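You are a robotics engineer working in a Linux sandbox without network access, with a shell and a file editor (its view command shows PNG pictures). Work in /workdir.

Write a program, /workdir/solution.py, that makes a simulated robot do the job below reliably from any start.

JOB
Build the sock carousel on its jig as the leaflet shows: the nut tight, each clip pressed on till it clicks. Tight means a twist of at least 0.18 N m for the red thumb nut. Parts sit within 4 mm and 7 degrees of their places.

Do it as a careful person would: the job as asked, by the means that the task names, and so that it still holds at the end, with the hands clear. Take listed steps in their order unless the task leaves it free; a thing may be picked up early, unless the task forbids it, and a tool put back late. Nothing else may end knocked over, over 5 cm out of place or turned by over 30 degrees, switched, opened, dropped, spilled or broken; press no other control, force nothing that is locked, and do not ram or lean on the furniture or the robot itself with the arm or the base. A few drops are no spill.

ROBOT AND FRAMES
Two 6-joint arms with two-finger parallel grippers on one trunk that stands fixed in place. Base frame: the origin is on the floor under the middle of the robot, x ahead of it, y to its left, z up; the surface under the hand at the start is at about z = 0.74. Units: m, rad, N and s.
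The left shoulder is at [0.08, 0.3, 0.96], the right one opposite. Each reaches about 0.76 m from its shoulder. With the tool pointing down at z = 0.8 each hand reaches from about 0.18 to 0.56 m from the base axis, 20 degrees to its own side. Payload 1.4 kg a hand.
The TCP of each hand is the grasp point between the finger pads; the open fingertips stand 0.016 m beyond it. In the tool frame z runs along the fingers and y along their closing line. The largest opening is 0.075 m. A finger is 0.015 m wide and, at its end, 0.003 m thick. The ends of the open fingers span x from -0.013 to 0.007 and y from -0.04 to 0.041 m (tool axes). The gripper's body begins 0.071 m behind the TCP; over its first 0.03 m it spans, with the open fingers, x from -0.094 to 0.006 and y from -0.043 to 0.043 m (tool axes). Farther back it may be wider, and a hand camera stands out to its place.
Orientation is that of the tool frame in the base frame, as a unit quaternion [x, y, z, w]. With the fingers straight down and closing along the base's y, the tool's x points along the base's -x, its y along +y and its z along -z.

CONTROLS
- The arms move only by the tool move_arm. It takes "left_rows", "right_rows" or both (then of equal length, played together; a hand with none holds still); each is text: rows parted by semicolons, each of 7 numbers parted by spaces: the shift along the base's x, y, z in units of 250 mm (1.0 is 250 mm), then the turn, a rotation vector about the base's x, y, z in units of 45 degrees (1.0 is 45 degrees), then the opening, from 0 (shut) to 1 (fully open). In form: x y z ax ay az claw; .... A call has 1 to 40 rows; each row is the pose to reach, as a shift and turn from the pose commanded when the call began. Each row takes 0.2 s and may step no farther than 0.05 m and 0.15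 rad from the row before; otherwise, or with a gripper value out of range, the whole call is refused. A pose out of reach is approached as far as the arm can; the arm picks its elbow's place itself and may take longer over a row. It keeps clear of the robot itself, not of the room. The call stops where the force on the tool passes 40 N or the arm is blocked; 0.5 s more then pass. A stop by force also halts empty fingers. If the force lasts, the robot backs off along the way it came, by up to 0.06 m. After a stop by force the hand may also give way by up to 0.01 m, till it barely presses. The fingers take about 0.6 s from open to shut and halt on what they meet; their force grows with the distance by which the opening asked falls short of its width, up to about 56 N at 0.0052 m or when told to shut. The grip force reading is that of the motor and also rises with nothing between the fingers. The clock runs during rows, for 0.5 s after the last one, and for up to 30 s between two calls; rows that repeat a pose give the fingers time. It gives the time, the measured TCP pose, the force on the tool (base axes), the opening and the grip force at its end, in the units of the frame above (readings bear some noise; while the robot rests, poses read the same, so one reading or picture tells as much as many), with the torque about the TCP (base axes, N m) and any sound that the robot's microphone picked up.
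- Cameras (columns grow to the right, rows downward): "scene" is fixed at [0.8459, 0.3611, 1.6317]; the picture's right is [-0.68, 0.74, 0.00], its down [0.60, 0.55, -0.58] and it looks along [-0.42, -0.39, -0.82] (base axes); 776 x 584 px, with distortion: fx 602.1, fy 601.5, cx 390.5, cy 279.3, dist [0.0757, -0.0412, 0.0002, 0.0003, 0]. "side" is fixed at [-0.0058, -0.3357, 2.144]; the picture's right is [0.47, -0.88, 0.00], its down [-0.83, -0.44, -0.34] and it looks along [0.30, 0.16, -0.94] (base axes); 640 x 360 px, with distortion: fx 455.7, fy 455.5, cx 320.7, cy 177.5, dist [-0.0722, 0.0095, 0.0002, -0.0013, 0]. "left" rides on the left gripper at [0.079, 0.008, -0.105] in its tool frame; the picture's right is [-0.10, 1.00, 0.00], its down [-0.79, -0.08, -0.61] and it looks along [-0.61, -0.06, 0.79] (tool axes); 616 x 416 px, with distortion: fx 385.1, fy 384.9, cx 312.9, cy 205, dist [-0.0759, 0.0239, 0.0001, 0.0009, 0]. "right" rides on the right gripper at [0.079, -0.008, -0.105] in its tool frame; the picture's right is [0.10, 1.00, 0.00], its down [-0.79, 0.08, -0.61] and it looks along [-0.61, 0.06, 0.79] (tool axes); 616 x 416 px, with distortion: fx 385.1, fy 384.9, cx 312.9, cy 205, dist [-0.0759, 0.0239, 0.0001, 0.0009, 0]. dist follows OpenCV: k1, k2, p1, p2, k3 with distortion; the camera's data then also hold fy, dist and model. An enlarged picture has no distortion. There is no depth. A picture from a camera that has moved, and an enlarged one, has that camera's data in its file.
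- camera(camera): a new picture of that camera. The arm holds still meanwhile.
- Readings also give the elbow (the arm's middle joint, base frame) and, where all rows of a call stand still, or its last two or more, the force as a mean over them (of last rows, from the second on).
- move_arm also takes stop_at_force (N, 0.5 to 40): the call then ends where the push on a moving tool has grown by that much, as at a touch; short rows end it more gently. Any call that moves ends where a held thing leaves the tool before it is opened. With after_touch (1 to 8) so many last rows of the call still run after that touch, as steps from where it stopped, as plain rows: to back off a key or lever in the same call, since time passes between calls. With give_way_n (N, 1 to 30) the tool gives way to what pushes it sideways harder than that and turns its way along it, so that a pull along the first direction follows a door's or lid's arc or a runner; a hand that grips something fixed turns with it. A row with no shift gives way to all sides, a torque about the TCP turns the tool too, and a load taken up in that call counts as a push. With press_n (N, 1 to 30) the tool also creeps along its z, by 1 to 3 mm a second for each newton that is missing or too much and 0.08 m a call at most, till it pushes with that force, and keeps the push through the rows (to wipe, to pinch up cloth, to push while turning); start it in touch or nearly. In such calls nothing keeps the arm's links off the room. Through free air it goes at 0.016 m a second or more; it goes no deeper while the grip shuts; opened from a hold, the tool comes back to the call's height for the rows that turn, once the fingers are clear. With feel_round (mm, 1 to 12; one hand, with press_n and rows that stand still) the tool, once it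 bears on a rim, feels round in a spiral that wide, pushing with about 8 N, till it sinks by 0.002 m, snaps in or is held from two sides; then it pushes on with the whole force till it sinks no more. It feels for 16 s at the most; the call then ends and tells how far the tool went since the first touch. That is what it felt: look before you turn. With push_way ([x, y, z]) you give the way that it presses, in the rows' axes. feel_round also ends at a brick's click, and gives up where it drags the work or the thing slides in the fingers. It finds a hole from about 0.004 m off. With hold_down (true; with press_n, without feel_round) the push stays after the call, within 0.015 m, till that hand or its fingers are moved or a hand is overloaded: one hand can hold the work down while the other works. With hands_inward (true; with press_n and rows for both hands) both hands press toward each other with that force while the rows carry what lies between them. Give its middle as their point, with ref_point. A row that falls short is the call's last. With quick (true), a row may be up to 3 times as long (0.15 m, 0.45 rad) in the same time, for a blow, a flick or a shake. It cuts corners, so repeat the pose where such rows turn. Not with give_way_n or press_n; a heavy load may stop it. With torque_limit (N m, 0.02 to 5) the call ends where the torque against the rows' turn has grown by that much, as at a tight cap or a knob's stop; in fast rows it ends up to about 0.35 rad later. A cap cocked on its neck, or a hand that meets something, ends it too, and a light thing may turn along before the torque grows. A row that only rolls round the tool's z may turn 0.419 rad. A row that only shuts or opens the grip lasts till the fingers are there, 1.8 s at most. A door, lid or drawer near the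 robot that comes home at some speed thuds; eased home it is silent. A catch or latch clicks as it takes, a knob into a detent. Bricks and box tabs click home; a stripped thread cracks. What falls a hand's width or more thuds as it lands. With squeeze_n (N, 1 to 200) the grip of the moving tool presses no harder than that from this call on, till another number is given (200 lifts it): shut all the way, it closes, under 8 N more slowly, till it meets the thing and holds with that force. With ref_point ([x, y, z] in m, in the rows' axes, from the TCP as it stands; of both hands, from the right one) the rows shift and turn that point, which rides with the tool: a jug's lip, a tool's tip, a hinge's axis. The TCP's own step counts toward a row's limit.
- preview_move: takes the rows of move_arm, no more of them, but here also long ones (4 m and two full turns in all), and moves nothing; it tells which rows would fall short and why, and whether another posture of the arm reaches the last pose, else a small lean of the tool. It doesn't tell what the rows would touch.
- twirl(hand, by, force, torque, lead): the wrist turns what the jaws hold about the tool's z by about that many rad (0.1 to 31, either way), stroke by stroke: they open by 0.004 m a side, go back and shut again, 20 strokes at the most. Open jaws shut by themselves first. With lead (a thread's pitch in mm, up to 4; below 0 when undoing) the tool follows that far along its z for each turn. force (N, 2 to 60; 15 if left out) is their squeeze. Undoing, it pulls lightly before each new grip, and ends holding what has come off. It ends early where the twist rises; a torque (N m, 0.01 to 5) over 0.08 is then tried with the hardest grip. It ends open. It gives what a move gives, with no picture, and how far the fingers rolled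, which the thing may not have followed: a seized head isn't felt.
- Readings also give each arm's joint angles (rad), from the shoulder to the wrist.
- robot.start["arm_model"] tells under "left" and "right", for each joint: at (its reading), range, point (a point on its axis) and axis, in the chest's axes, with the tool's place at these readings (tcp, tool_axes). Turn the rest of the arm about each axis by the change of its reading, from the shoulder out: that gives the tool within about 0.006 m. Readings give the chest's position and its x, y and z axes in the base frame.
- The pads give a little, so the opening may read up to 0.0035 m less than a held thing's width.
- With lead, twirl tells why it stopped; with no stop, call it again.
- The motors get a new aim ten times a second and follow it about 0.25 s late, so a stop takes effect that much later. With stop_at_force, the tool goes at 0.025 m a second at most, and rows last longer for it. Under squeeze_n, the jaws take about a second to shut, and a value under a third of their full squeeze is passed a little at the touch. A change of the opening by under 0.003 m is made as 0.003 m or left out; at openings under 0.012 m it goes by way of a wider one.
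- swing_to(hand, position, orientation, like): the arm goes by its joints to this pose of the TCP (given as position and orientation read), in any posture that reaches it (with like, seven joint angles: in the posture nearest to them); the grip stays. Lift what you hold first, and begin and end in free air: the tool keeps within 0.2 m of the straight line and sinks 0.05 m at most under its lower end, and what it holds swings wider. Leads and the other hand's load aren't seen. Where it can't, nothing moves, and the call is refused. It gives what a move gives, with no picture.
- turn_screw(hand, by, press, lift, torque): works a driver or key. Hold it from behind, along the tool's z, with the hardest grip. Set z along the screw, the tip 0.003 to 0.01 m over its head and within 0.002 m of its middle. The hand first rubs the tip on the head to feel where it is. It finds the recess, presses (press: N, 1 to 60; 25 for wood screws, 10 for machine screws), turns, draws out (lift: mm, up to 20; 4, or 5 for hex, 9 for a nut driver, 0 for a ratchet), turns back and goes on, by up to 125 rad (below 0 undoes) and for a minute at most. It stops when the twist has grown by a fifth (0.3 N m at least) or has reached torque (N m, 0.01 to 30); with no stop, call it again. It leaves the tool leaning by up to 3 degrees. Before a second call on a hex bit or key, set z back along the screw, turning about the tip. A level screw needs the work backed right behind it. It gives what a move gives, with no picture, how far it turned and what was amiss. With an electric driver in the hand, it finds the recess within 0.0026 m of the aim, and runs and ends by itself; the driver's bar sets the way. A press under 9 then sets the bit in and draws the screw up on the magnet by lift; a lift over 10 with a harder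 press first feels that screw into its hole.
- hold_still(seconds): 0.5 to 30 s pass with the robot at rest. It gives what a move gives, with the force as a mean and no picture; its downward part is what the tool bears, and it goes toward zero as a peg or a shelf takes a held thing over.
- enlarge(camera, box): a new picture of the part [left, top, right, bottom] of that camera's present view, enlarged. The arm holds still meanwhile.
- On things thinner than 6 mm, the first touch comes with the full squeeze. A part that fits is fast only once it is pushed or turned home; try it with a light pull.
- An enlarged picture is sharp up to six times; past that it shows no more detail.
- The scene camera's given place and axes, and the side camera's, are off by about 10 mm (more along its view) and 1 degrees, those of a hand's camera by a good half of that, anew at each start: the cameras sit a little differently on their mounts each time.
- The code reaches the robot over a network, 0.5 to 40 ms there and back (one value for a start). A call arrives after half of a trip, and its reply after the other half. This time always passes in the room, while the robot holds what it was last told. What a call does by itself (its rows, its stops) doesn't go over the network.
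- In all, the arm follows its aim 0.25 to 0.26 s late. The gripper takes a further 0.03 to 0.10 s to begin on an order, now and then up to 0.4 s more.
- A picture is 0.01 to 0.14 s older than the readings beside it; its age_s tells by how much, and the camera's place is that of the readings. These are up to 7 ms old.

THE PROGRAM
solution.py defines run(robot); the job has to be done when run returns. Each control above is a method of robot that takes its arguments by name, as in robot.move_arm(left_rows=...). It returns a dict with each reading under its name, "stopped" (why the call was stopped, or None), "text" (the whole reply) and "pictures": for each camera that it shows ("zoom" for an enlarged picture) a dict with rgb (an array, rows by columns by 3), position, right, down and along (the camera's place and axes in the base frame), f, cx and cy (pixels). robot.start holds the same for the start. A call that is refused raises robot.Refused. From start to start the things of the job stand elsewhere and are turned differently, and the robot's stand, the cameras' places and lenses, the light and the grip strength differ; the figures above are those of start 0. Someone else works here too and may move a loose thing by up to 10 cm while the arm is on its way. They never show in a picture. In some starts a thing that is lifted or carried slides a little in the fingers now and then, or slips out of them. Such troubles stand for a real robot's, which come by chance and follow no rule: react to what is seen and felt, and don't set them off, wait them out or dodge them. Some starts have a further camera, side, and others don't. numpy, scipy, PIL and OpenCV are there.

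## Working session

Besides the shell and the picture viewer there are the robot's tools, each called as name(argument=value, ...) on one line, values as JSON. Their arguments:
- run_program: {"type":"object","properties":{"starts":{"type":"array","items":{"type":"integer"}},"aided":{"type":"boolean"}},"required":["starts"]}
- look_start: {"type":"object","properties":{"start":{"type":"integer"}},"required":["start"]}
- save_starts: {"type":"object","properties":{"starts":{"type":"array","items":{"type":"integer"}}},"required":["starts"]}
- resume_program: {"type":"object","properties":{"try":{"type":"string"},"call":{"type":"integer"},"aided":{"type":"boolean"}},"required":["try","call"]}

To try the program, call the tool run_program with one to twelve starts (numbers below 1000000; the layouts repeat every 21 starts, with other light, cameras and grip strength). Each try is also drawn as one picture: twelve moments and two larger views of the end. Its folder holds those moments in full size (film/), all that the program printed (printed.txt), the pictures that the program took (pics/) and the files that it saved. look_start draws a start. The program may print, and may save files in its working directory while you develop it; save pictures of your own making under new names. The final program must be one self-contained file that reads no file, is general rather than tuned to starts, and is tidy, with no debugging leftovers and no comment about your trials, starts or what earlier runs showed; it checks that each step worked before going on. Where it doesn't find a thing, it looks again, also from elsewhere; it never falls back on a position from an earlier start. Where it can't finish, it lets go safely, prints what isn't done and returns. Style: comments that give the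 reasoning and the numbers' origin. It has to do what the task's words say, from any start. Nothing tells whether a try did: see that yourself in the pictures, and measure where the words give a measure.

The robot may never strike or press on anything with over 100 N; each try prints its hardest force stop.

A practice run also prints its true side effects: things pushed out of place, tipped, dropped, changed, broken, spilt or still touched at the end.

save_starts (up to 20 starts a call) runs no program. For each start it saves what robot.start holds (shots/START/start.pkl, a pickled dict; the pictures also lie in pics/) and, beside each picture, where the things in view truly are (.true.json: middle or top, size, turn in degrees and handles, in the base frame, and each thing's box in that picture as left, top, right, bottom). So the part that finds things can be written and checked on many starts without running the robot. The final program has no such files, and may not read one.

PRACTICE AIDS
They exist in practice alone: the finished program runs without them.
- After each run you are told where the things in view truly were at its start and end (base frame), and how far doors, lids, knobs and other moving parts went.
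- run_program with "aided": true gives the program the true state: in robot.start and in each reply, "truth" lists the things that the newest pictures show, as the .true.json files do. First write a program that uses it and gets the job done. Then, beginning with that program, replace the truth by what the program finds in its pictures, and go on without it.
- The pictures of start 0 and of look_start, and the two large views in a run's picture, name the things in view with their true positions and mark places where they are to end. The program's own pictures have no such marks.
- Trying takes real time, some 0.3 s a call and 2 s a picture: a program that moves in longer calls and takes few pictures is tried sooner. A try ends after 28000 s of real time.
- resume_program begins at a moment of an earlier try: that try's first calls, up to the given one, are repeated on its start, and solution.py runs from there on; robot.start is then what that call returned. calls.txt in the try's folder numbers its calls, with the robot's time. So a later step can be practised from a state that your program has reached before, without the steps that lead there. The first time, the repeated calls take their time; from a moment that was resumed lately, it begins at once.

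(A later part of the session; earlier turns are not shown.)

```bash
cd /workdir; cat src/75_parts.py
```

```text
# ---------------------------------------------------------------- finding the parts

def colour_map(view, colour):
    """How surely each pixel has a part's colour, from 0 to 1. The limits lie midway between the
    parts' tints and those of the table and the wood, in light and in shadow."""
    light, red, yellow = view.tones.transpose(2, 0, 1)
    if colour == "green":
        return ramp(-red, 0.12, 0.26) * ramp(yellow, -0.15, -0.03)
    if colour == "blue":
        return ramp(-yellow, 0.12, 0.26) * ramp(-red, 0.08, 0.2)
    if colour == "red":
        return ramp(red - 0.6 * yellow, 0.22, 0.4)
    if colour == "yellow":
        return ramp(yellow - 1.25 * red, 0.25, 0.42) * ramp(red, -0.12, -0.02) * ramp(yellow, 0.3, 0.45)
    return ramp(-np.hypot(red, yellow), -0.3, -0.2) * ramp(light, 4.3, 4.7)


def silhouette(view, shape, place, grow=0):
    mask = np.zeros(view.rgb.shape[:2], np.uint8)
    for piece in shape.pieces:
        seen = apply(inv(view.pose) @ place, piece)
        if seen[:, 2].min() > 0.005:
            cv2.fillConvexPoly(mask, cv2.convexHull(np.clip(view.pixels(seen), -3e4, 3e4).round().astype(np.int32)), 1)
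    return cv2.dilate(mask, np.ones((2 * grow + 1, 2 * grow + 1), np.uint8)) > 0


def level_moves(kind, place):
    """A lattice of small shifts and turns of a part on a level top, in the part's own axes."""
    steps = np.arange(-9, 9.1, 1.5) * MM
    if kind.round or kind.stands(place):
        return grid_of(steps, steps, *[[0]] * 4) @ both(place)
    yaws = np.arange(-4, 5) * 2 * MM / (kind.high - kind.middle).max()
    along = rot(Z * heading(place[:3, :3] @ kind.length))
    return grid_of(np.arange(-13.5, 14, 1.5) * MM, steps[1:-1], [0], [0], [0], yaws) @ both(along.T @ place[:3, :3])


class Finder(Cell):
    """Keeps the list of parts in step with what the pictures show."""

    def on_jig(self, spots):
        return (spots[..., 2] > JIG_TOP - 20 * MM) & (np.linalg.norm((spots - self.jig[:3, 3])[..., :2], axis=-1) < 0.135)

    def support(self, spots, inset=0.0):
        """The height of what a thing lies on, at a spot or many."""
        on_board = np.all(np.abs(apply(inv(self.board), spots)[..., :2]) < BOARD.corners.max(axis=0)[:2] - inset, axis=-1)
        return np.where(self.on_jig(spots), JIG_TOP, TABLE + BOARD_TOP * MM * on_board)

    def uneven(self, spot):
        """Whether a part with its middle here could lean on the board's edge, on a peg or on an arm."""
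        x, y, _ = apply(inv(self.board), spot)
        return abs(x) < 0.175 and abs(y) < 0.094 or self.on_jig(spot)

    def screens(self, view):
        """The big things that may hide a part from a camera, in the room's frame; the jig comes first."""
        things = [(RIM, self.jig), (STAND, self.jig), (LEAFLET, self.leaflet), (SHELF, np.eye(4))]
        if view.camera in SIDE:
            things.append((hand_shape(view.opening), view.pose @ inv(self.calibration.mount(view.camera))))
        return things

    def fit_part(self, view, kind, guess, spread, schedule, without=(), roam=False):
        """Lays a part on the edges of a view. spread is given for a shift and a turn about its
        middle, in the guess's own axes. Returns its place and how well it fits, from 0 to 1."""
        centre, back, eye = guess @ pose(kind.middle), pose(-kind.middle), inv(view.pose)
        blockers = self.blockers(view, without) + [(RIM, eye @ self.jig, 1 * MM)] * int(centre[2, 3] < JIG_TOP - 20 * MM)
        target = (view, kind.shape, lambda x: eye @ centre @ twist(x) @ back, blockers)
        if roam:
            centre = centre @ twist(search_edges([target], level_moves(kind, guess), 1.5 * MM))
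        if not kind.round and not kind.stands(guess):
            # The long edges tell nothing about the place along them: that is searched for.
            centre = centre @ twist(fit_edges([target], spread, schedule[:2], spacing=3.0)[0])
            centre = centre @ twist(search_edges([target], np.outer(np.arange(-14, 15) * MM, np.r_[kind.length, 0, 0, 0]), MM))
            schedule = schedule[1:]
        x, _, (score,) = fit_edges([target], spread, schedule, spacing=3.0)
        place = centre @ twist(x) @ back
        return place, score + self.evidence(view, kind, place)

    def evidence(self, view, kind, place):
        """What the faces of a part add to the score of its edges."""
        if kind is ARM:
            # An arm's two ends differ in little else than the hole, which is darker than all round it by
            # 0.7 or more; a peg's shaded side is so by 0.55 at most.
            points = apply(place, np.array([(x, y, ARM_TOP) for x, y in ((0, 0), (6, 0), (-6, 0), (0, 5.3), (0, -5.3))]) * MM)
            if place[2, 2] < 0.8 or not self.in_sight(view, points, 2).all():
                return 0.0
            light = sample(view.tones, view.project(points)[:, None])[:, 0, 0]
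            return 0.2 * float(ramp(light[1:].min() - light[0], 0.45, 0.75)) - 0.1
        total, eye = 0.0, unit(apply(inv(place), view.pose[:3, 3]) - kind.middle)
        for normal, across, sign in ((X, Y, -1), (Y, X, 1)) if kind in CLIPS else ():
            # A clip's flat faces are plain, while its sides show the gap between the jaws.
            grid = grid_of(np.linspace(0.33, 0.8, 12) * kind.high[2], np.linspace(-0.5, 0.5, 9) * kind.high[0])
            points = apply(place, grid[:, :1] * Z + grid[:, 1:] * across + np.sign(eye @ normal) * normal * 0.88 * kind.high[0])
            rows = self.in_sight(view, points, 2).reshape(12, 9).all(axis=1)
            if rows.sum() > 3:
                tones = sample(view.tones, view.project(points).reshape(12, 9, 2)[rows])
                busy = ramp(np.median(np.linalg.norm(np.ptp(tones, axis=1), axis=1)), 0.12, 0.4)
                total += 0.08 * sign * (2 * busy - 1) * ramp(abs(eye @ normal), 0.25, 0.5)
        return float(total)

    def propped(self, view, kind, place):
        """The ways in which a part that looks like this may lie on or against something 12 mm high,
        as the board and the arms are: level or pitched, and nearer or farther along the line of sight."""
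        middle = apply(place, kind.middle)
        ray, length = unit(middle - view.pose[:3, 3]), place[:3, :3] @ kind.length
        ground = (JIG_TOP if self.on_jig(middle) else TABLE) + apply(kind.rests[0], kind.middle)[2]
        poses = [(0, 0), (6, 0), (12, 0)] + [(rise, way * pitch) for rise, pitch in ((6, 12), (9, 24), (16, 12)) for way in (1, -1) if kind in CLIPS]
        for rise, pitch in poses:
            # Turned about this axis, its length keeps its direction in the picture.
            axis = unit(np.cross(ray, length))
            axes = min((rot(axis * a) @ place[:3, :3] for a in np.arange(-45, 46) * DEG),
                       key=lambda axes: abs((axes @ kind.length)[2] - np.sin(pitch * DEG)))
            level = kind.levelled(pose(rotation=axes))[:3, :3]
            axes = level if kind.round else rot(np.cross(level @ kind.length, axes @ kind.length)) @ level
            yield pose(middle + ray * (ground + rise * MM - middle[2]) / min(ray[2], -0.3), axes) @ pose(-kind.middle)

    def grounded(self, view, kind, place):
        """A part's size in a picture tells its distance only to some 5 mm. This slides it along the
        line of sight to the nearest place where it touches what is under it."""
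        ray, slides = unit(apply(place, kind.middle) - view.pose[:3, 3]), np.arange(-8, 14, 0.5) * MM
        points = apply(place, kind.balls[:, :3]) + slides[:, None, None] * ray
        above = (points[..., 2] - self.support(points, 2.5 * MM)).min(axis=1)
        return pose(ray * slides[np.argmin((above / (1.5 * MM)) ** 2 + (slides / (5 * MM)) ** 2)]) @ place

    def resting_spread(self, kind, place, height=1.2):
        """How far a fit may take a part from a resting place, in the part's axes."""
        leaning = not kind.stands(place) and self.uneven(apply(place, kind.middle))
        room = np.diag([4 * MM, 4 * MM, (5 if leaning else height) * MM] + [(8 if leaning else 0.7) * DEG] * 2 + [(0.01 if kind.round else 10) * DEG]) ** 2
        return both(place.T) @ room @ both(place)

    def colour_share(self, view, kind, place, colours=None):
        """The share of a part's body that is in sight, and how much of that has its colour."""
        points = apply(place, kind.body)
        shown = self.in_sight(view, points, 3)
        colours = colour_map(view, kind.colour).astype(np.float32) if colours is None else colours
        return shown.mean(), sample(colours, view.project(points[shown])[:, None]).mean() if shown.any() else 0.0

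    def settle_on(self, view, kind, spot, yaw):
        """The resting place near a spot and heading, either way round, that fits a view best."""
        fits = []
        for rest in kind.rests:
            for flip in (0,) if kind.round else (0, np.pi):
                guess = pose((*spot[:2], self.support(spot)), rot(Z * (yaw + flip))) @ rest
                fits.append(self.fit_part(view, kind, guess, self.resting_spread(kind, guess), view.reaches(spot, (4, 2.5, 1.2, 0))))
        if kind in CLIPS and self.tight:
            # Clips stand only where they have been stood up, so that takes a clearly better fit.
            middle = view.on_level(view.project(spot + apply(kind.rests[0], kind.middle)[2] * Z), self.support(spot) + kind.middle[2])
            for angle in np.arange(0, 180, 45) * DEG:
                guess = pose(middle, rot(Z * angle)) @ pose(-kind.middle)
                place, score = self.fit_part(view, kind, guess, self.resting_spread(kind, guess), view.reaches(spot, (4, 2.5, 1.2, 0)), roam=True)
                fits.append((place, score - 0.1))
        place, score = max(fits, key=lambda fit: fit[1])
        return self.grounded(view, kind, place) if self.uneven(spot) else place, score

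    def blob_guesses(self, view, kind, colours, unknown):
        """Spots and headings at which a part's body would cover its colour best, blob by blob."""
        count, labels, stats, centres = cv2.connectedComponentsWithStats((colours > 0.5).astype(np.uint8))
        height = apply(kind.rests[0], kind.middle)[2]
        flat = apply(kind.rests[0], kind.body)
        length, width = np.ptp(apply(kind.rests[0], kind.shape.corners), axis=0)[:2] / 2
        around = np.array([(x, y * (width + 5 * MM), height) for x in np.linspace(-length, length, 8) for y in (1, -1)]
                          + [(x * (length + 4 * MM), y * width / 2, height) for x in (1, -1) for y in (-1, -0.3, 0.3, 1)])
        for k in 1 + np.argsort(-stats[1:, 4]):
            spot = view.on_level(centres[k], JIG_TOP + height)
            high = norm((spot - self.jig[:3, 3])[:2]) < 0.126
            spot = spot if high else view.on_level(centres[k], TABLE + height)
            scale = view.f / norm(spot - view.pose[:3, 3])
            if view.rays(centres[k])[2] > -0.4 or not self.on_table(spot) or stats[k, 4] < 1.1 * length * width * scale ** 2:
                continue
            pixels = np.argwhere(labels == k)[:, ::-1]
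            spots = view.on_level(pixels[self.random.integers(len(pixels), size=250)], self.support(spot) + height) - height * Z
            best, maybe = None, colours + 0.5 * unknown[int(high)]
            for yaw in [0] if kind.round else np.arange(0, 180, 5) * DEG:
                inner, outer = (view.project(spots[:, None] + p @ rot(Z * yaw).T) for p in (flat, around))
                score = sample(maybe, inner).mean(axis=1) - 0.6 * sample(colours, outer).mean(axis=1)
                if best is None or score.max() > best[0]:
                    best = score.max(), spots[score.argmax()], yaw
            if best[0] > 0.4:
                yield best[1:]

    def disc_guesses(self, view, colours):
        """The white disc hardly stands out from the table; its dark hole does."""
        cell = 1.5 * MM
        xs, ys = np.arange(-0.26, 0.4, cell), np.arange(-0.65, 0.7, cell)
        spots = apply(self.table, grid_of(xs, ys, [12 * MM])).reshape(len(xs), len(ys), 3)
        uv = np.clip(view.project(spots), -9, 9999)
        light, plain = sample(view.tones, uv)[..., 0], (sample(colours, uv) * view.inside(uv)).astype(np.float32)
        radius = np.hypot(*np.mgrid[-16:17, -16:17]) * cell / MM

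        def mean(image, inner, outer):
            ring = ((radius >= inner) & (radius < outer)).astype(np.float32)
            return cv2.filter2D(image, -1, ring / ring.sum())

        score = (mean(light, 6.5, 10.5) - mean(light, 0, 3.5)) * (mean(plain, 7, 22) > 0.85)
        for _ in range(3):
            i, j = np.unravel_index(score.argmax(), score.shape)
            if score[i, j] > 0.12 and self.in_sight(view, spots[i, j][None])[0]:
                yield spots[i, j] - 12 * MM * Z, 0.0
            score[max(i - 12, 0):i + 13, max(j - 12, 0):j + 13] = 0

    def observe(self, view):
        """Drops the loose parts that a view shows to be gone, finds anew those that it shows
        better than any view before, and adds those that are new."""
        masks = [silhouette(view, shape, place, 2) for shape, place in self.screens(view)]
        hidden = np.any(masks[2:], axis=0)
        for kind in KINDS:
            if len(self.fitted(kind)) == kind.count:
                continue
            colours = (colour_map(view, kind.colour) * ~hidden).astype(np.float32)
            # An arm's flat top mirrors the lamps, and from a brightness of about 180 on it shows no colour.
            glare = (ramp(view.tones[..., 0], np.log(170), np.log(200)) * (1 - colours) * (kind is ARM)).astype(np.float32)
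            # What can't be seen of a part on the table, and of one on the jig.
            unknown = [np.maximum(mask * (1 - colours), glare).astype(np.float32) for mask in (np.any(masks, axis=0), hidden)]
            doubted = []
            for part in self.loose(kind):
                distance = norm(part.middle - view.pose[:3, 3])
                shown, colour = self.colour_share(view, kind, part.place, colours)
                if shown > 0.5 and distance < 0.6 and (colour < 0.3 or shown ** 2 * view.f / distance > 1.1 * part.sharp):
                    self.parts.remove(part)
                    doubted.append((part, colour))
            for part in self.parts:
                if part.kind is kind:
                    colours[silhouette(view, kind.shape, part.place, 3)] = 0
            found = []
            for _ in range(3):
                guesses = self.disc_guesses(view, colours) if kind is DISC else self.blob_guesses(view, kind, colours, unknown)
                added = [part for part in (self.add_part(view, kind, colours + 0.5 * glare, *guess) for guess in guesses) if part]
                for part in added:
                    colours[silhouette(view, kind.shape, part.place, 3)] = 0
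                found += added
                if not added or kind.count == 1:
                    break
            for part, colour in doubted:
                self.reconsider(view, part, colour, found)
        self.trace("seen", view, [(p.kind.shape, p.place) for p in self.parts], [len(self.loose(k)) for k in KINDS])

    def reconsider(self, view, part, colour, found):
        """Puts a doubted part back on the list if the view bears it out. Glare and deep shadow spoil its
        colour but not its edges; so those decide between its old place and that of a part just found there."""
        kind = part.kind
        place, score = self.fit_part(view, kind, part.place, self.resting_spread(kind, part.place), view.reaches(part.middle, (4, 2.5, 1.2, 0)))
        rivals = [other for other in found if norm(other.middle - part.middle) < 25 * MM or self.overlaps(part, [other])]
        if rival := min(rivals, key=lambda other: norm(other.middle - part.middle), default=None):
            found.remove(rival)
            self.parts[self.parts.index(rival)] = part
            part.place, part.sharp = (place, part.sharp) if score > rival.score + 0.04 else (rival.place, rival.sharp)
        elif (score > 0.35 or colour > 0.3 and kind is not DISC) and not self.overlaps(part, self.parts):
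            self.parts.append(part)

    @staticmethod
    def overlaps(part, others):
        """Whether a part would fill the same room as another of its kind."""
        body = apply(part.place, part.kind.body)
        return any((solid.distance(body) < 1 * MM).mean() > 0.2 for other in others if other.kind is part.kind for solid in other.solids())

    def add_part(self, view, kind, colours, spot, yaw):
        distance = norm(spot - view.pose[:3, 3])
        if distance > 0.62:
            return None
        place, score = self.settle_on(view, kind, spot, yaw)
        part = Part(kind, place)
        shown, colour = self.colour_share(view, kind, place, colours)
        if self.overlaps(part, self.parts) or shown < (0.3 if kind is ARM else 0.55) or colour < 0.55 or score < 0.25:
            return None
        part.sharp, part.score = shown ** 2 * view.f / distance, score
        self.parts.append(part)
        return part

    def loose(self, kind):
        held = [hand.held for hand in self.hands.values()]
        return [part for part in self.parts if part.kind is kind and not part.fitted and part not in held]

    def fitted(self, kind):
        return [part for part in self.parts if part.kind is kind and part.fitted]

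    def on_table(self, spot, margin=-0.02):
        x, y, _ = apply(inv(self.table), spot)
        return -0.235 + margin < x < 0.43 - margin and abs(y) < 0.7 - margin

    def in_sight(self, view, spots, border=12):
        """Which spots a view shows, with no finger, jig, leaflet or shelf before them."""
        shown = view.inside(view.project(spots), border) & (apply(inv(view.pose), spots)[:, 2] > 0.05)
        for shape, place in self.screens(view):
            shown[shown] = ~shape.hides(apply(inv(place), view.pose[:3, 3]), apply(inv(place), spots[shown]), 1 * MM)
        return shown

    # ------------------------------------------------------------ looking about

    def outlook(self, hand, q, opening=0.0):
        """The view, without a picture, that a hand's camera would have in a posture."""
        view = copy.copy(hand.any_view)
        view.q, view.opening, view.pose = q, opening, self.calibration.tool(hand.name, q) @ self.calibration.mount(hand.name)
        return view

    def outlooks(self, hand, aims, distances, each):
        """Views to be had from free postures in which a hand's camera looks at one of the aims."""
        postures = np.vstack([self.viewpoints(hand, aim, distances, 12 * each)[:each] for aim in aims])
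        if len(postures):
            postures = postures[self.room_at(hand, postures, hand_balls(hand.name, 0), self.obstacles()) > 0.035]
        return [self.outlook(hand, q) for q in postures]

    def look_from(self, view):
        hand = self.hands[view.camera]
        self.reopen(hand, 0.0)
        self.travel(hand, view.q, 30 * MM)
        return hand.look()

    def spots(self, xs, ys):
        """Spots 2 cm apart, in a part of the table's frame, where something could lie in view."""
        spots = apply(self.table, grid_of(np.arange(*xs, 0.02), np.arange(*ys, 0.02), [6 * MM]))
        spots[np.linalg.norm((spots - self.jig[:3, 3])[:, :2], axis=1) < 0.12, 2] = JIG_TOP + 6 * MM
        ahead, aside, _ = apply(inv(self.leaflet), spots).T
        return spots[((ahead < 0) | (np.abs(aside) > 0.22)) & ((spots[:, 0] > 0.15) | (np.abs(spots[:, 1]) > 0.44))]

    def tour(self, spots, weights=1.0):
        """Yields pictures that look down on the spots from about 0.35 m, till all are seen."""
        views = [view for hand in self.hands.values()
                 for view in self.outlooks(hand, spots[self.random.integers(len(spots), size=50)], (0.3, 0.45), 3)]
        for view in views:
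            rays = spots - view.pose[:3, 3]
            distance = np.linalg.norm(rays, axis=1)
            view.shown = self.in_sight(view, spots, 25) & (distance < 0.56) & (-rays[:, 2] > 0.62 * distance)
        todo = np.ones(len(spots), bool)
        while views := [view for view in views if (view.shown & todo).sum() >= 5]:
            view = max(views, key=lambda v: ((v.shown & todo) * weights).sum() / (2 + np.abs(v.q - self.hands[v.camera].q).max()))
            yield self.look_from(view)
            todo &= ~view.shown

    def close_up(self, points, landmarks=None):
        """A picture from above, and from near by, that shows as many of the points as can be."""
        middle = points.mean(axis=0)
        views = [view for hand in self.hands.values() for view in self.outlooks(hand, [middle], (0.2, 0.42), 60)]
        if not views:
            raise Trouble("a place can't be looked at")

        def worth(view):
            ray = middle - view.pose[:3, 3]
            return (8 * self.in_sight(view, points).mean() + (landmarks is not None and self.in_sight(view, landmarks).mean())
                    - 3 * unit(ray)[2] - 2 * norm(ray) - 0.2 * np.abs(view.q - self.hands[view.camera].q).max())

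        return self.look_from(max(views, key=worth))

    def survey(self):
        """Calibrates both arms on the jig, and finds all that lies round it."""
        self.locate_jig()
        views = []
        for hand in sorted(self.hands.values(), key=lambda hand: norm(arm_base(hand.name) - self.jig[:3, 3])):
            views += self.calibrate(hand)
            self.travel(hand, self.PARKED)
        fixed = self.fixed_views()
        for view in fixed:
            self.sight_jig(view)
        for view in fixed + views:
            view.pose = self.calibration.camera(view)
        self.leaflet, _ = find_leaflet(fixed, self.jig[:3, 3])
        self.place_board(fixed + views[::2])
        views = list(self.tour(self.spots((-0.23, 0.32), (-0.48, 0.57))))
        self.place_board(fixed + [view for view in views if self.in_sight(view, apply(self.board, BOARD.corners)).mean() > 0.4])
        self.trace("fixed", fixed[0], [(LEAFLET, self.leaflet), (BOARD, self.board), (RIM, self.jig)], self.jig[:3, 3] / MM, (inv(self.table) @ self.board)[:2, 3] / MM)
        while views:
            self.observe(views.pop(0))
        self.hub = self.jig

    def place_board(self, views):
        """The board lies square to the table, and so tells how that is turned."""
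        self.board, _ = find_board(views, self.jig[:3, 3])
        self.table = pose((*self.jig[:2, 3], TABLE), self.board[:3, :3])

    def search(self, kind, radius, wanted):
        """Looks about, first round the place where a part was last seen, till that many of its kind are known."""
        spots = self.spots((-0.23, 0.43), (-0.68, 0.69))
        distances = np.linalg.norm((spots - self.last_seen)[:, :2], axis=1)
        near = distances < max(radius, np.sort(distances)[50])
        views = self.tour(spots[near], 0.02 + np.exp(-(distances[near] / 0.15) ** 2))
        while sum(part.kind is kind for part in self.parts) < wanted and (view := next(views, None)):
            self.observe(view)

    def find(self, kind):
        for _ in range(3):
            if not self.loose(kind):
                self.search(kind, np.inf, len(self.fitted(kind)) + 1)
        if not self.loose(kind):
            raise Lacking(f"no further {kind.name} is to be found")
```

```bash
cd /workdir; cat src/80_plan.py
```

```text
# ---------------------------------------------------------------- choosing grasps

# The middle of a pad's contact, and the corners of a fingertip, in the tool's frame.
PAD = np.array([0.5, 0, 10]) * MM
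TIP = np.array([(6.2, 0, 15.5), (-4.5, 0, 15.5), (-17.9, 0, 2.4)]) * MM
HOVER = 40 * MM
# The turn that the nut gets in the grasp that has brought it.
FIRST_STROKE = 40 * DEG


def lowest_tip(tool, opening):
    return apply(tool, TIP)[:, 2].min() - abs(tool[2, 1]) * (opening / 2 + 3 * MM)


def grips_on(kind, place, rough):
    """Where a part at rest can be taken: a point, a closing line and the width there (in the
    part's frame), the height that the fingertips stay above, a cost, and by how many degrees
    the closing line may be swivelled and tilted off that line. Rough grips are good enough to
    carry a part, but not to fit it."""
    floor = apply(place, kind.shape.corners)[:, 2].min()
    level = [axis for axis in (X, Y, Z) if abs((place[:3, :3] @ axis)[2]) < 0.5]
    round_about = [rot(Z * a) @ X for a in np.arange(0, 180, 15) * DEG]
    # A tilt has to leave the upper fingertip 2.5 mm under the part's top when the lower one is on the floor.
    swivel, tilt = (45, 24) if rough else (0, 0)
    if kind.round:
        point, width, under, tilt = (8.5, 25.5, 4, tilt / 2) if kind is DISC else (11, 28, 3 if rough else 5, tilt * 2 / 3)
        return [(point * MM * Z, axis, width * MM, floor + under * MM, 0, 0, tilt) for axis in round_about]
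    if kind is ARM:
        # Near the hole, the push on the pin has little lever to turn the arm in the fingers.
        spots = [(x, abs(x - 53) / 120) for x in (0, 22, 37, 66, 85, 110)] if rough else [(x, (x - 22) / 60) for x in (22, 29, 37, 66, 80)]
        return ([(np.array([x, 0, 5.5]) * MM, axis, (13.8 if axis is Y else 11) * MM, floor, cost, swivel, tilt / 2)
                 for x, cost in spots for axis in level if axis is not X]
                + [(np.array([INNER_PEG, 0, 16]) * MM, axis, 5 * MM, floor + ARM_TOP * MM, 0.6, 0, 0) for axis in round_about if rough])
    if kind.stands(place):
        shares, tilt = ((0.5, 0), (0.62, 0.3)), 0
    else:
        shares = ((0.5, 0), (0.72, 0.1), (0.3, 0.1), (0.11, 0.3)) if rough else ((0.72, 0), (0.6, 0.15), (0.45, 0.4), (0.25, 0.7))
    return [(share * kind.high[2] * Z, axis, 2 * kind.high[0] - 1.5 * MM, floor, cost, swivel, tilt)
            for share, cost in shares for axis in level if axis is not Z] + [(kind.middle, Z, kind.high[2], floor, 0.4, 0, 0)] * (rough and level[-1] is Z)


def grasps_of(kind, place, rough=False):
    """Grasps on a part, leaning about the closing line by any angle that may be of use. In the
    part's frame, tool is the hand's pose once the part is held, and before its pose as the fingers
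    close; they differ where the fingers come askew and square the part between them."""
    place = kind.levelled(place)
    grasps, back = [], inv(place)
    for point, axis, width, floor, cost, most_swivel, most_tilt in grips_on(kind, place, rough):
        centre = apply(place, point)
        for way in (1, -1):
            line = way * place[:3, :3] @ axis
            upright, along = aimed(-Z + (Z @ line) * line, np.cross(line, -Z)), unit(np.cross(line, Z))
            for swivel, tilt in grid_of(*(np.unique(np.linspace(-most, most, 7)) * DEG for most in (most_swivel, most_tilt))):
                askew = pose(centre) @ turn(Z, swivel) @ turn(along, tilt) @ pose(-centre)
                # Coming askew, a 15 mm wide finger has to pass a corner of the part.
                span = (width + 15 * MM * abs(np.sin(swivel))) / np.cos(swivel) + 9 * MM * abs(np.sin(tilt))
                up = askew[:3, :3] @ Z
                for lean in np.arange(-48, 49, 6) * DEG:
                    axes = rot(line * lean) @ upright
                    tool = pose(centre - axes @ PAD, axes)
                    before = askew @ tool
                    tool[2, 3] += max(floor + 1.5 * MM - lowest_tip(tool, 0), 0)
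                    before[:3, 3] += up / up[2] * max(floor + 1.5 * MM - lowest_tip(before, (span + 8 * MM) * bool(tilt)), 0)
                    tool = back @ tool
                    # With the camera on the far side from an arm's hole, the fingers hide the pin.
                    blind = kind is ARM and tool[0, 0] > 0 and not rough
                    # The camera looks 35 degrees off the fingers; with more lean that way it sees the part edge on.
                    grazing = ramp(-lean, 20 * DEG, 48 * DEG)
                    grasps.append(SimpleNamespace(kind=kind, tool=tool, before=back @ before, width=width, span=span, lean=lean,
                                                  swivel=swivel, tilt=tilt, squared=back @ askew @ place,
                                                  cost=cost + 0.3 * lean ** 2 + 0.6 * (blind + grazing) + 1.2 * swivel ** 2 + 8 * tilt ** 2))
    return grasps


def with_margin(balls):
    """The farther a point is from the fingertips, the less exactly its place is known."""
    return balls + np.outer(0.5 * MM + 0.05 * np.maximum(15 * MM - balls[:, 2], 0), [0, 0, 0, 1])


def bare(balls):
    """With no margin at all; the balls stand out from the gripper's body by 5 mm."""
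    return np.c_[balls[:, :3], np.maximum(balls[:, 3] - 5 * MM, 0)]


def nose_of(grip):
    """What pushes, in the tool's frame and with z along it: the shut fingertips or, if an arm is
    held by this grip, its free end."""
    if grip is None:
        return pose(TIP[:2].mean(axis=0))
    ends = [grip @ shift(x, 0, ARM_TOP / 2 * MM) @ turn(Y, way * np.pi / 2) for x, way in ((ARM.low[0], -1), (ARM.high[0], 1))]
    return max(ends, key=lambda end: norm(end[:3, 3]))


def backed(tool, distance):
    return tool @ shift(z=-distance)


def cheapest(plans, good=1.0):
    """The first of the plans that is good enough, or else the cheapest; None if there is none."""
    best = None
    for plan in filter(None, plans):
        best = plan if best is None or plan.cost < best.cost else best
        if best.cost < good:
            break
    return best


class Planner(Finder):
    """Chooses a hand and a grasp that serve both to take a part and to put it in its place."""

    def effort(self, hand, tools):
        """How awkward poses are for an arm; the more so near one that has failed before."""
        cost = strain(self.calibration.rough_joints(hand.name, tools))
        for tool in (tool for other, tool in self.shunned if other is hand):
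            near = np.linalg.norm(tools[..., :3, 3] - tool[:3, 3], axis=-1) < 15 * MM
            cost = cost + 1.0 * near * ((tools[..., :3, :3] * tool[:3, :3]).sum(axis=(-2, -1)) > 1 + 2 * np.cos(20 * DEG))
        return cost

    def rooms_for(self, hand, tools, balls, solids):
        """The clearance of a hand and its arm in each pose, also from the arm itself; -1 where it can't reach."""
        postures = self.calibration.rough_joints(hand.name, tools)
        rooms, some = np.full(tools.shape[:-2], -1.0), np.isfinite(strain(postures))
        balls, postures = carried(tools[some], balls), postures[some]
        rooms[some] = np.min([clearance(balls, solids), clearance(arm_balls(hand.name, postures), solids) - 12 * MM,
                              own_room(hand.name, postures, balls)], axis=0)
        return rooms

    def room_for(self, hand, tools, balls, solids):
        return self.rooms_for(hand, np.array(tools), balls, solids).min()

    def opening_for(self, hand, tool, width, solids):
        """The widest useful opening with which the fingers pass the neighbours on their way in
        or out, and the cost of the squeeze. None if there is no room."""
        way = [backed(tool, d * HOVER) for d in (0, 0.2, 0.5, 1)]
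        for spare, cost in ((8, 0), (6, 0.1), (4, 0.4), (2.5, 1.0)):
            opening = width + 2 * spare * MM
            balls = with_margin(hand_balls(hand.name, opening))
            if self.room_for(hand, way, balls, solids) > 0:
                # What merely is under the fingertips doesn't count as near.
                near = clearance(carried(shift(z=3 * MM) @ tool, balls), solids)
                return opening, cost + 0.6 * float(1 - ramp(near, 0, 3 * MM))
        return None, np.inf

    def way_out(self, hand, tool, grasp, solids):
        """A shift that takes a gripped part clear: straight up, or else back along the fingers."""
        balls = np.vstack([with_margin(hand_balls(hand.name, grasp.width)), carried(inv(grasp.tool), grasp.kind.balls)])
        away = unit((tool[:3, 3] - self.jig[:3, 3]) * [1, 1, 0])
        for way in (Z, -tool[:3, 2], unit(Z + away), unit(Z + X), unit(0.5 * Z + away), unit(0.5 * Z + X)):
            if self.room_for(hand, [pose(way * d * HOVER) @ tool for d in (0.3, 0.6, 1)], balls, solids) > -0.5 * MM:
                return way * HOVER
        return None

    def take_effort(self, hand, places, grasps):
        tools = np.asarray(places)[..., None, :, :] @ np.array([g.before for g in grasps])
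        return self.effort(hand, tools) + self.effort(hand, backed(tools, HOVER)) + [g.cost for g in grasps]

    def rough_grasps(self, part, without=(), enough=60, limit=np.inf):
        """The best few of the many rough grasps on a part that cost less than limit, and for which a hand has room."""
        grasps, solids, chosen = grasps_of(part.kind, part.place, True), self.obstacles([part, *without]), []
        # The part needs room to swing round, too; the first solids are the table and the robot.
        swung = part.place @ np.array([grasp.squared for grasp in grasps]) @ pose(part.kind.middle)
        balls = carried(pose(-part.kind.middle), part.kind.balls[::4])
        room = min(clearance(carried(part.place, part.kind.balls), solids[1:]), 0) - 2 * MM
        swings = clearance(carried(swung, balls), solids[1:]) > room
        for hand in self.hands.values():
            costs, found = np.where(swings, self.take_effort(hand, part.place, grasps), np.inf), []
            order = np.argsort(costs)[:np.sum(costs < limit)]
            shut, wide = (with_margin(hand_balls(hand.name, opening))[::3] for opening in (0, WIDEST))
            for some in np.array_split(order, len(order) // 200 + 1) if len(order) else []:
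                tools = part.place @ np.array([grasps[i].before for i in some])
                shares = np.array([(grasps[i].span + 5 * MM) / WIDEST for i in some])[:, None, None]
                free = clearance(carried(tools, shut + shares * (wide - shut)), solids, MM) > 0
                found += [grasps[i] for i, tool in zip(some[free], tools[free]) if self.opening_for(hand, tool, grasps[i].span, solids)[0]]
                if len(found) >= enough:
                    break
            chosen += found
        return chosen

    def put_effort(self, hand, goals, grasps):
        tools = np.asarray(goals)[:, None] @ np.array([g.tool for g in grasps])
        costs = self.effort(hand, tools) + self.effort(hand, shift(z=HOVER) @ tools)
        if grasps[0].kind is NUT and goals[0][2, 3] > JIG_TOP:
            # With more lean the camera doesn't see the stud under the nut, or the fingers don't hold it level.
            costs += [0 if -25 * DEG < g.lean < 7 * DEG else np.inf for g in grasps]
            costs += self.effort(hand, (np.asarray(goals) @ turn(Z, -FIRST_STROKE))[:, None] @ np.array([g.tool for g in grasps]))
        return costs

    def plan(self, part, place, goals, prices=0.0, then=None, limit=5.0, grasps=None, hands=None):
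        """The cheapest way to take a part from a place to one of the goals, or None.

        prices are the goals' own costs. then(goal) gives the cost of what is to follow, where
        the price was only a first guess at it."""
        solids, grasps = self.obstacles([part]), grasps or grasps_of(part.kind, place)
        prices, options = np.broadcast_to(prices, len(goals)), []
        for hand in hands or self.hands.values():
            first = self.take_effort(hand, place, grasps)
            some = np.flatnonzero(first < limit)
            if len(some):
                costs = first[some] + self.put_effort(hand, goals, [grasps[i] for i in some]) + prices[:, None]
                options += [(costs[j, i], hand, some[i], j) for j, i in np.argwhere(costs < limit)]
        options.sort(key=lambda option: option[0])
        takes, sequels, best, tried = {}, {}, None, 0
        for cost, hand, i, j in options:
            if cost >= limit - 0.1 or tried > (60 if best else 600):
                break
            grasp = grasps[i]
            if (hand, i) not in takes:
                opening, extra = self.opening_for(hand, place @ grasp.before, grasp.span, solids)
                out = self.way_out(hand, place @ grasp.before, grasp, solids) if opening else None
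                takes[hand, i] = opening, out, np.inf if out is None else extra + 0.3 * (1 - out[2] / HOVER)
            opening, out, extra = takes[hand, i]
            cost += extra
            if cost + sequels.get(j, 0) >= limit:
                continue
            tried += 1
            if self.room_for(hand, [shift(z=d * HOVER) @ goals[j] @ grasp.tool for d in (0, 0.4, 1)],
                             with_margin(hand_balls(hand.name, grasp.width)), solids) < 0:
                continue
            release, extra = self.opening_for(hand, goals[j] @ grasp.tool, grasp.width, solids)
            cost += extra / 2
            if then and cost < limit and j not in sequels:
                sequels[j] = max(then(goals[j]) - prices[j], 0)
            cost += sequels.get(j, 0)
            if cost < limit:
                limit = cost
                best = SimpleNamespace(cost=cost, hand=hand, part=part, place=place, grasp=grasp, opening=opening, out=out,
                                       goal=goals[j], release=release, final=then is None)
        return best

    def plan_via(self, part, stops, goals, rough=False):
        """A plan to set a part down at one of the stops, from which it can be taken to a goal."""
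        first = self.rough_grasps(part) if rough else grasps_of(part.kind, part.place)
        if not len(stops) or not len(goals) or not first:
            return None
        grasps = grasps_of(part.kind, stops[0])
        prices = np.min([self.take_effort(hand, stops, grasps) + self.put_effort(hand, goals, grasps).min(axis=0)
                         for hand in self.hands.values()], axis=(0, 2))

        def then(stop):
            sequel = self.plan(part, stop, goals)
            return sequel.cost if sequel else np.inf

        return self.plan(part, part.place, stops, prices, then, 8.0, first)

    def open_spots(self, solids):
        """Spots on the bare table, within easy reach and well clear of the solids."""
        spots = grid_of(np.arange(0.26, 0.56, 0.04), np.arange(-0.56, 0.57, 0.04), [TABLE + 10 * MM])
        room = clearance(np.c_[spots, 0 * spots[:, 0]][:, None], solids, 0.1)
        return spots[(room > 0.035) & [self.on_table(s, 0.07) for s in spots]]

    def table_stops(self, part, rest=None):
        """Places on the table where a part can be laid."""
        kind, solids = part.kind, self.obstacles([part])[1:]
        rest = kind.nearest_rest(part.place) if rest is None else rest
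        spots = self.random.permutation(self.open_spots(solids))[:40]
        stops = np.array([on_table(x, y, yaw) @ rest for x, y, _ in spots for yaw in np.arange(0, 360, 30) * DEG]).reshape(-1, 4, 4)
        return stops[clearance(carried(stops, kind.balls), solids) > 0.022]

    def rim_stops(self, part):
        """Free places on the jig's rim, between the arms, where a clip can be stood up."""
        stops = np.array([self.jig @ turn(Z, (k + 0.5) * SLOT_TURN + aside * DEG) @ shift(r * MM) @ turn(Z, yaw * DEG)
                          for k in range(5) for r, aside in ((112, -10), (112, 10), (88, 0)) for yaw in range(0, 360, 15)])
        others = [s for other in self.parts if other is not part for s in other.solids()]
        return stops[clearance(carried(stops, part.kind.balls), others) > 12 * MM]

    def shoves(self, part):
        """The pushes, of up to 80 mm, that have a free way and bring a part nearer to the open table:
        for each its direction (three numbers), its length and what it gains."""
        solids, lengths = self.obstacles([part])[1:], np.arange(0, 81, 10) * MM
        spots = self.open_spots(solids)
        for way in (rot(Z * a * DEG) @ X for a in range(0, 360, 20)):
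            room = clearance(carried(np.array([pose(way * length) @ part.place for length in lengths]), part.kind.balls), solids)
            length = lengths[np.argmin(np.r_[room > min(room[0], 8 * MM) - 1 * MM, False]) - 1]
            before, after = (np.linalg.norm(spots - part.middle - way * d, axis=1).min(initial=1.0) for d in (0, length))
            if length > 15 * MM and (before - after > 0.3 * length or after < 0.03):
                yield *way, length, before - after

    @staticmethod
    def shove_path(part, way, length, nose, angles, share, berth):
        """The poses of a nose, given by its balls, from above the start of a push to above its end. It comes
        down a berth away from the part, and meets it at a share of the way from its middle to its end."""
        kind = part.kind
        spots = apply(part.place, kind.middle + share * kind.length * (kind.high - kind.middle)) - np.outer(np.arange(0, 130, 2) * MM, way)
        beside = (np.abs(apply(inv(part.place), spots) - kind.middle) > kind.high - kind.middle).any(axis=1)
        spot, floor = spots[beside.argmax()] - berth * way, apply(part.place, kind.balls[:, :3])[:, 2].min()
        axes = rot(Z * angles[0]) @ rot(Y * angles[1]) @ rot(Z * angles[2]) @ DOWN
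        start = pose((*spot[:2], floor + 3 * MM - (nose[:, :3] @ axes[2] - nose[:, 3]).min()), axes)
        middle, end = (pose(way * s * (berth - 5 * MM + length)) @ start for s in (0.5, 1))
        return [backed(start, HOVER), backed(start, 12 * MM), start, middle, end, backed(end, HOVER)]

    def plan_shove(self, part, hand, shoves, berths=(5 * MM, 35 * MM), shares=(-0.8, 0, 0.8), grip=None, cover=with_margin):
        """A plan to push a part with the fingertips, or with an arm held by this grip; either reaches where a
        grasp has no room. Such places are narrow, so the best of some random tries are varied till they fit.
        berths gives the least and the most berth; shares the first, the best and the last place along the part."""
        solids, back, balls = self.obstacles([part]), inv(nose_of(grip)), cover(hand_balls(hand.name, 0))
        if grip is not None:
            # A degree's turn in the fingers moves an arm's free end by 2 mm.
            balls = np.vstack([cover(hand_balls(hand.name, 2 * ARM.high[1])), carried(grip, ARM.balls) + [0, 0, 0, 2 * MM]])
        nose = carried(back, balls)
        nose = nose[np.linalg.norm(nose[:, :3], axis=1) < 25 * MM]
        # A try: which push, the share of its length, three angles of the nose, the place along the part, the berth.
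        low, high = np.array([(0, len(shoves) - 0.01), (0.3, 1), (-4, 4), (0, 70 * DEG), (-4, 4), shares[::2], berths]).T
        tries = self.random.uniform(low, high, (3000, 7))
        for spread in (0.08, 0.05, 0.03, 0.02, 0.01, 0.005, 0.003):
            pushes, some = shoves[tries[:, 0].astype(int)], balls[::4] if spread > 0.01 else balls
            noses = np.array([self.shove_path(part, push[:3], push[3] * t[1], nose, t[2:5], *t[5:]) for push, t in zip(pushes, tries)])
            paths = noses @ back
            rooms = np.minimum(self.rooms_for(hand, paths, some, solids).min(axis=1), clearance(carried(paths[:, :3], some), part.solids()).min(axis=1))
            # A nose that leans over the part presses it down rather than along, and a push near its end only turns it.
            overhang = 2 * np.maximum(-(noses[:, 0, :3, 2] * pushes[:, :3]).sum(axis=1), 0)
            costs = (np.minimum(self.effort(hand, paths).max(axis=1), 9) + overhang + 2 * np.abs(tries[:, 5] - shares[1])
                     - pushes[:, 4] * tries[:, 1] / 0.03 + np.maximum(2.9 * MM - rooms, 0) / MM)
            best = np.argsort(costs)[:25]
            k, shifts = best[0], pushes[:, :3] * pushes[:, 3:4] * tries[:, 1:2]
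            varied = tries[best] + spread * (high - low) * self.random.normal(size=(16, 25, 7))
            tries = np.vstack([tries[best], *np.clip(varied, low, high)])
        return SimpleNamespace(cost=costs[k] + (cover is bare), hand=hand, path=paths[k], shift=shifts[k]) if rooms[k] > 0 else None

    def plan_stick(self, part, hand, shoves, reach, side):
        """A plan to take a loose arm by one end, so that it can push a part. Its other end is to lie that far
        beyond the fingers, on the camera's side (1) or on the other (-1)."""
        plans = []
        for arm in (arm for arm in self.loose(ARM) if arm is not part):
            grasps = [grasp for grasp in grasps_of(ARM, arm.place, True) if not grasp.swivel and not grasp.tilt
                      and (nose := nose_of(inv(grasp.tool)))[2, 3] > reach and nose[0, 3] * side > 0]
            plans.append(self.plan(arm, arm.place, [ARM.levelled(arm.place)], grasps=grasps, hands=[hand]))
        plan = cheapest(plans, 0)
        push = plan and self.plan_shove(part, hand, shoves, grip=inv(plan.grasp.tool))
        if not push:
            return None
        plan.cost = push.cost + plan.cost / 3
        return plan
```

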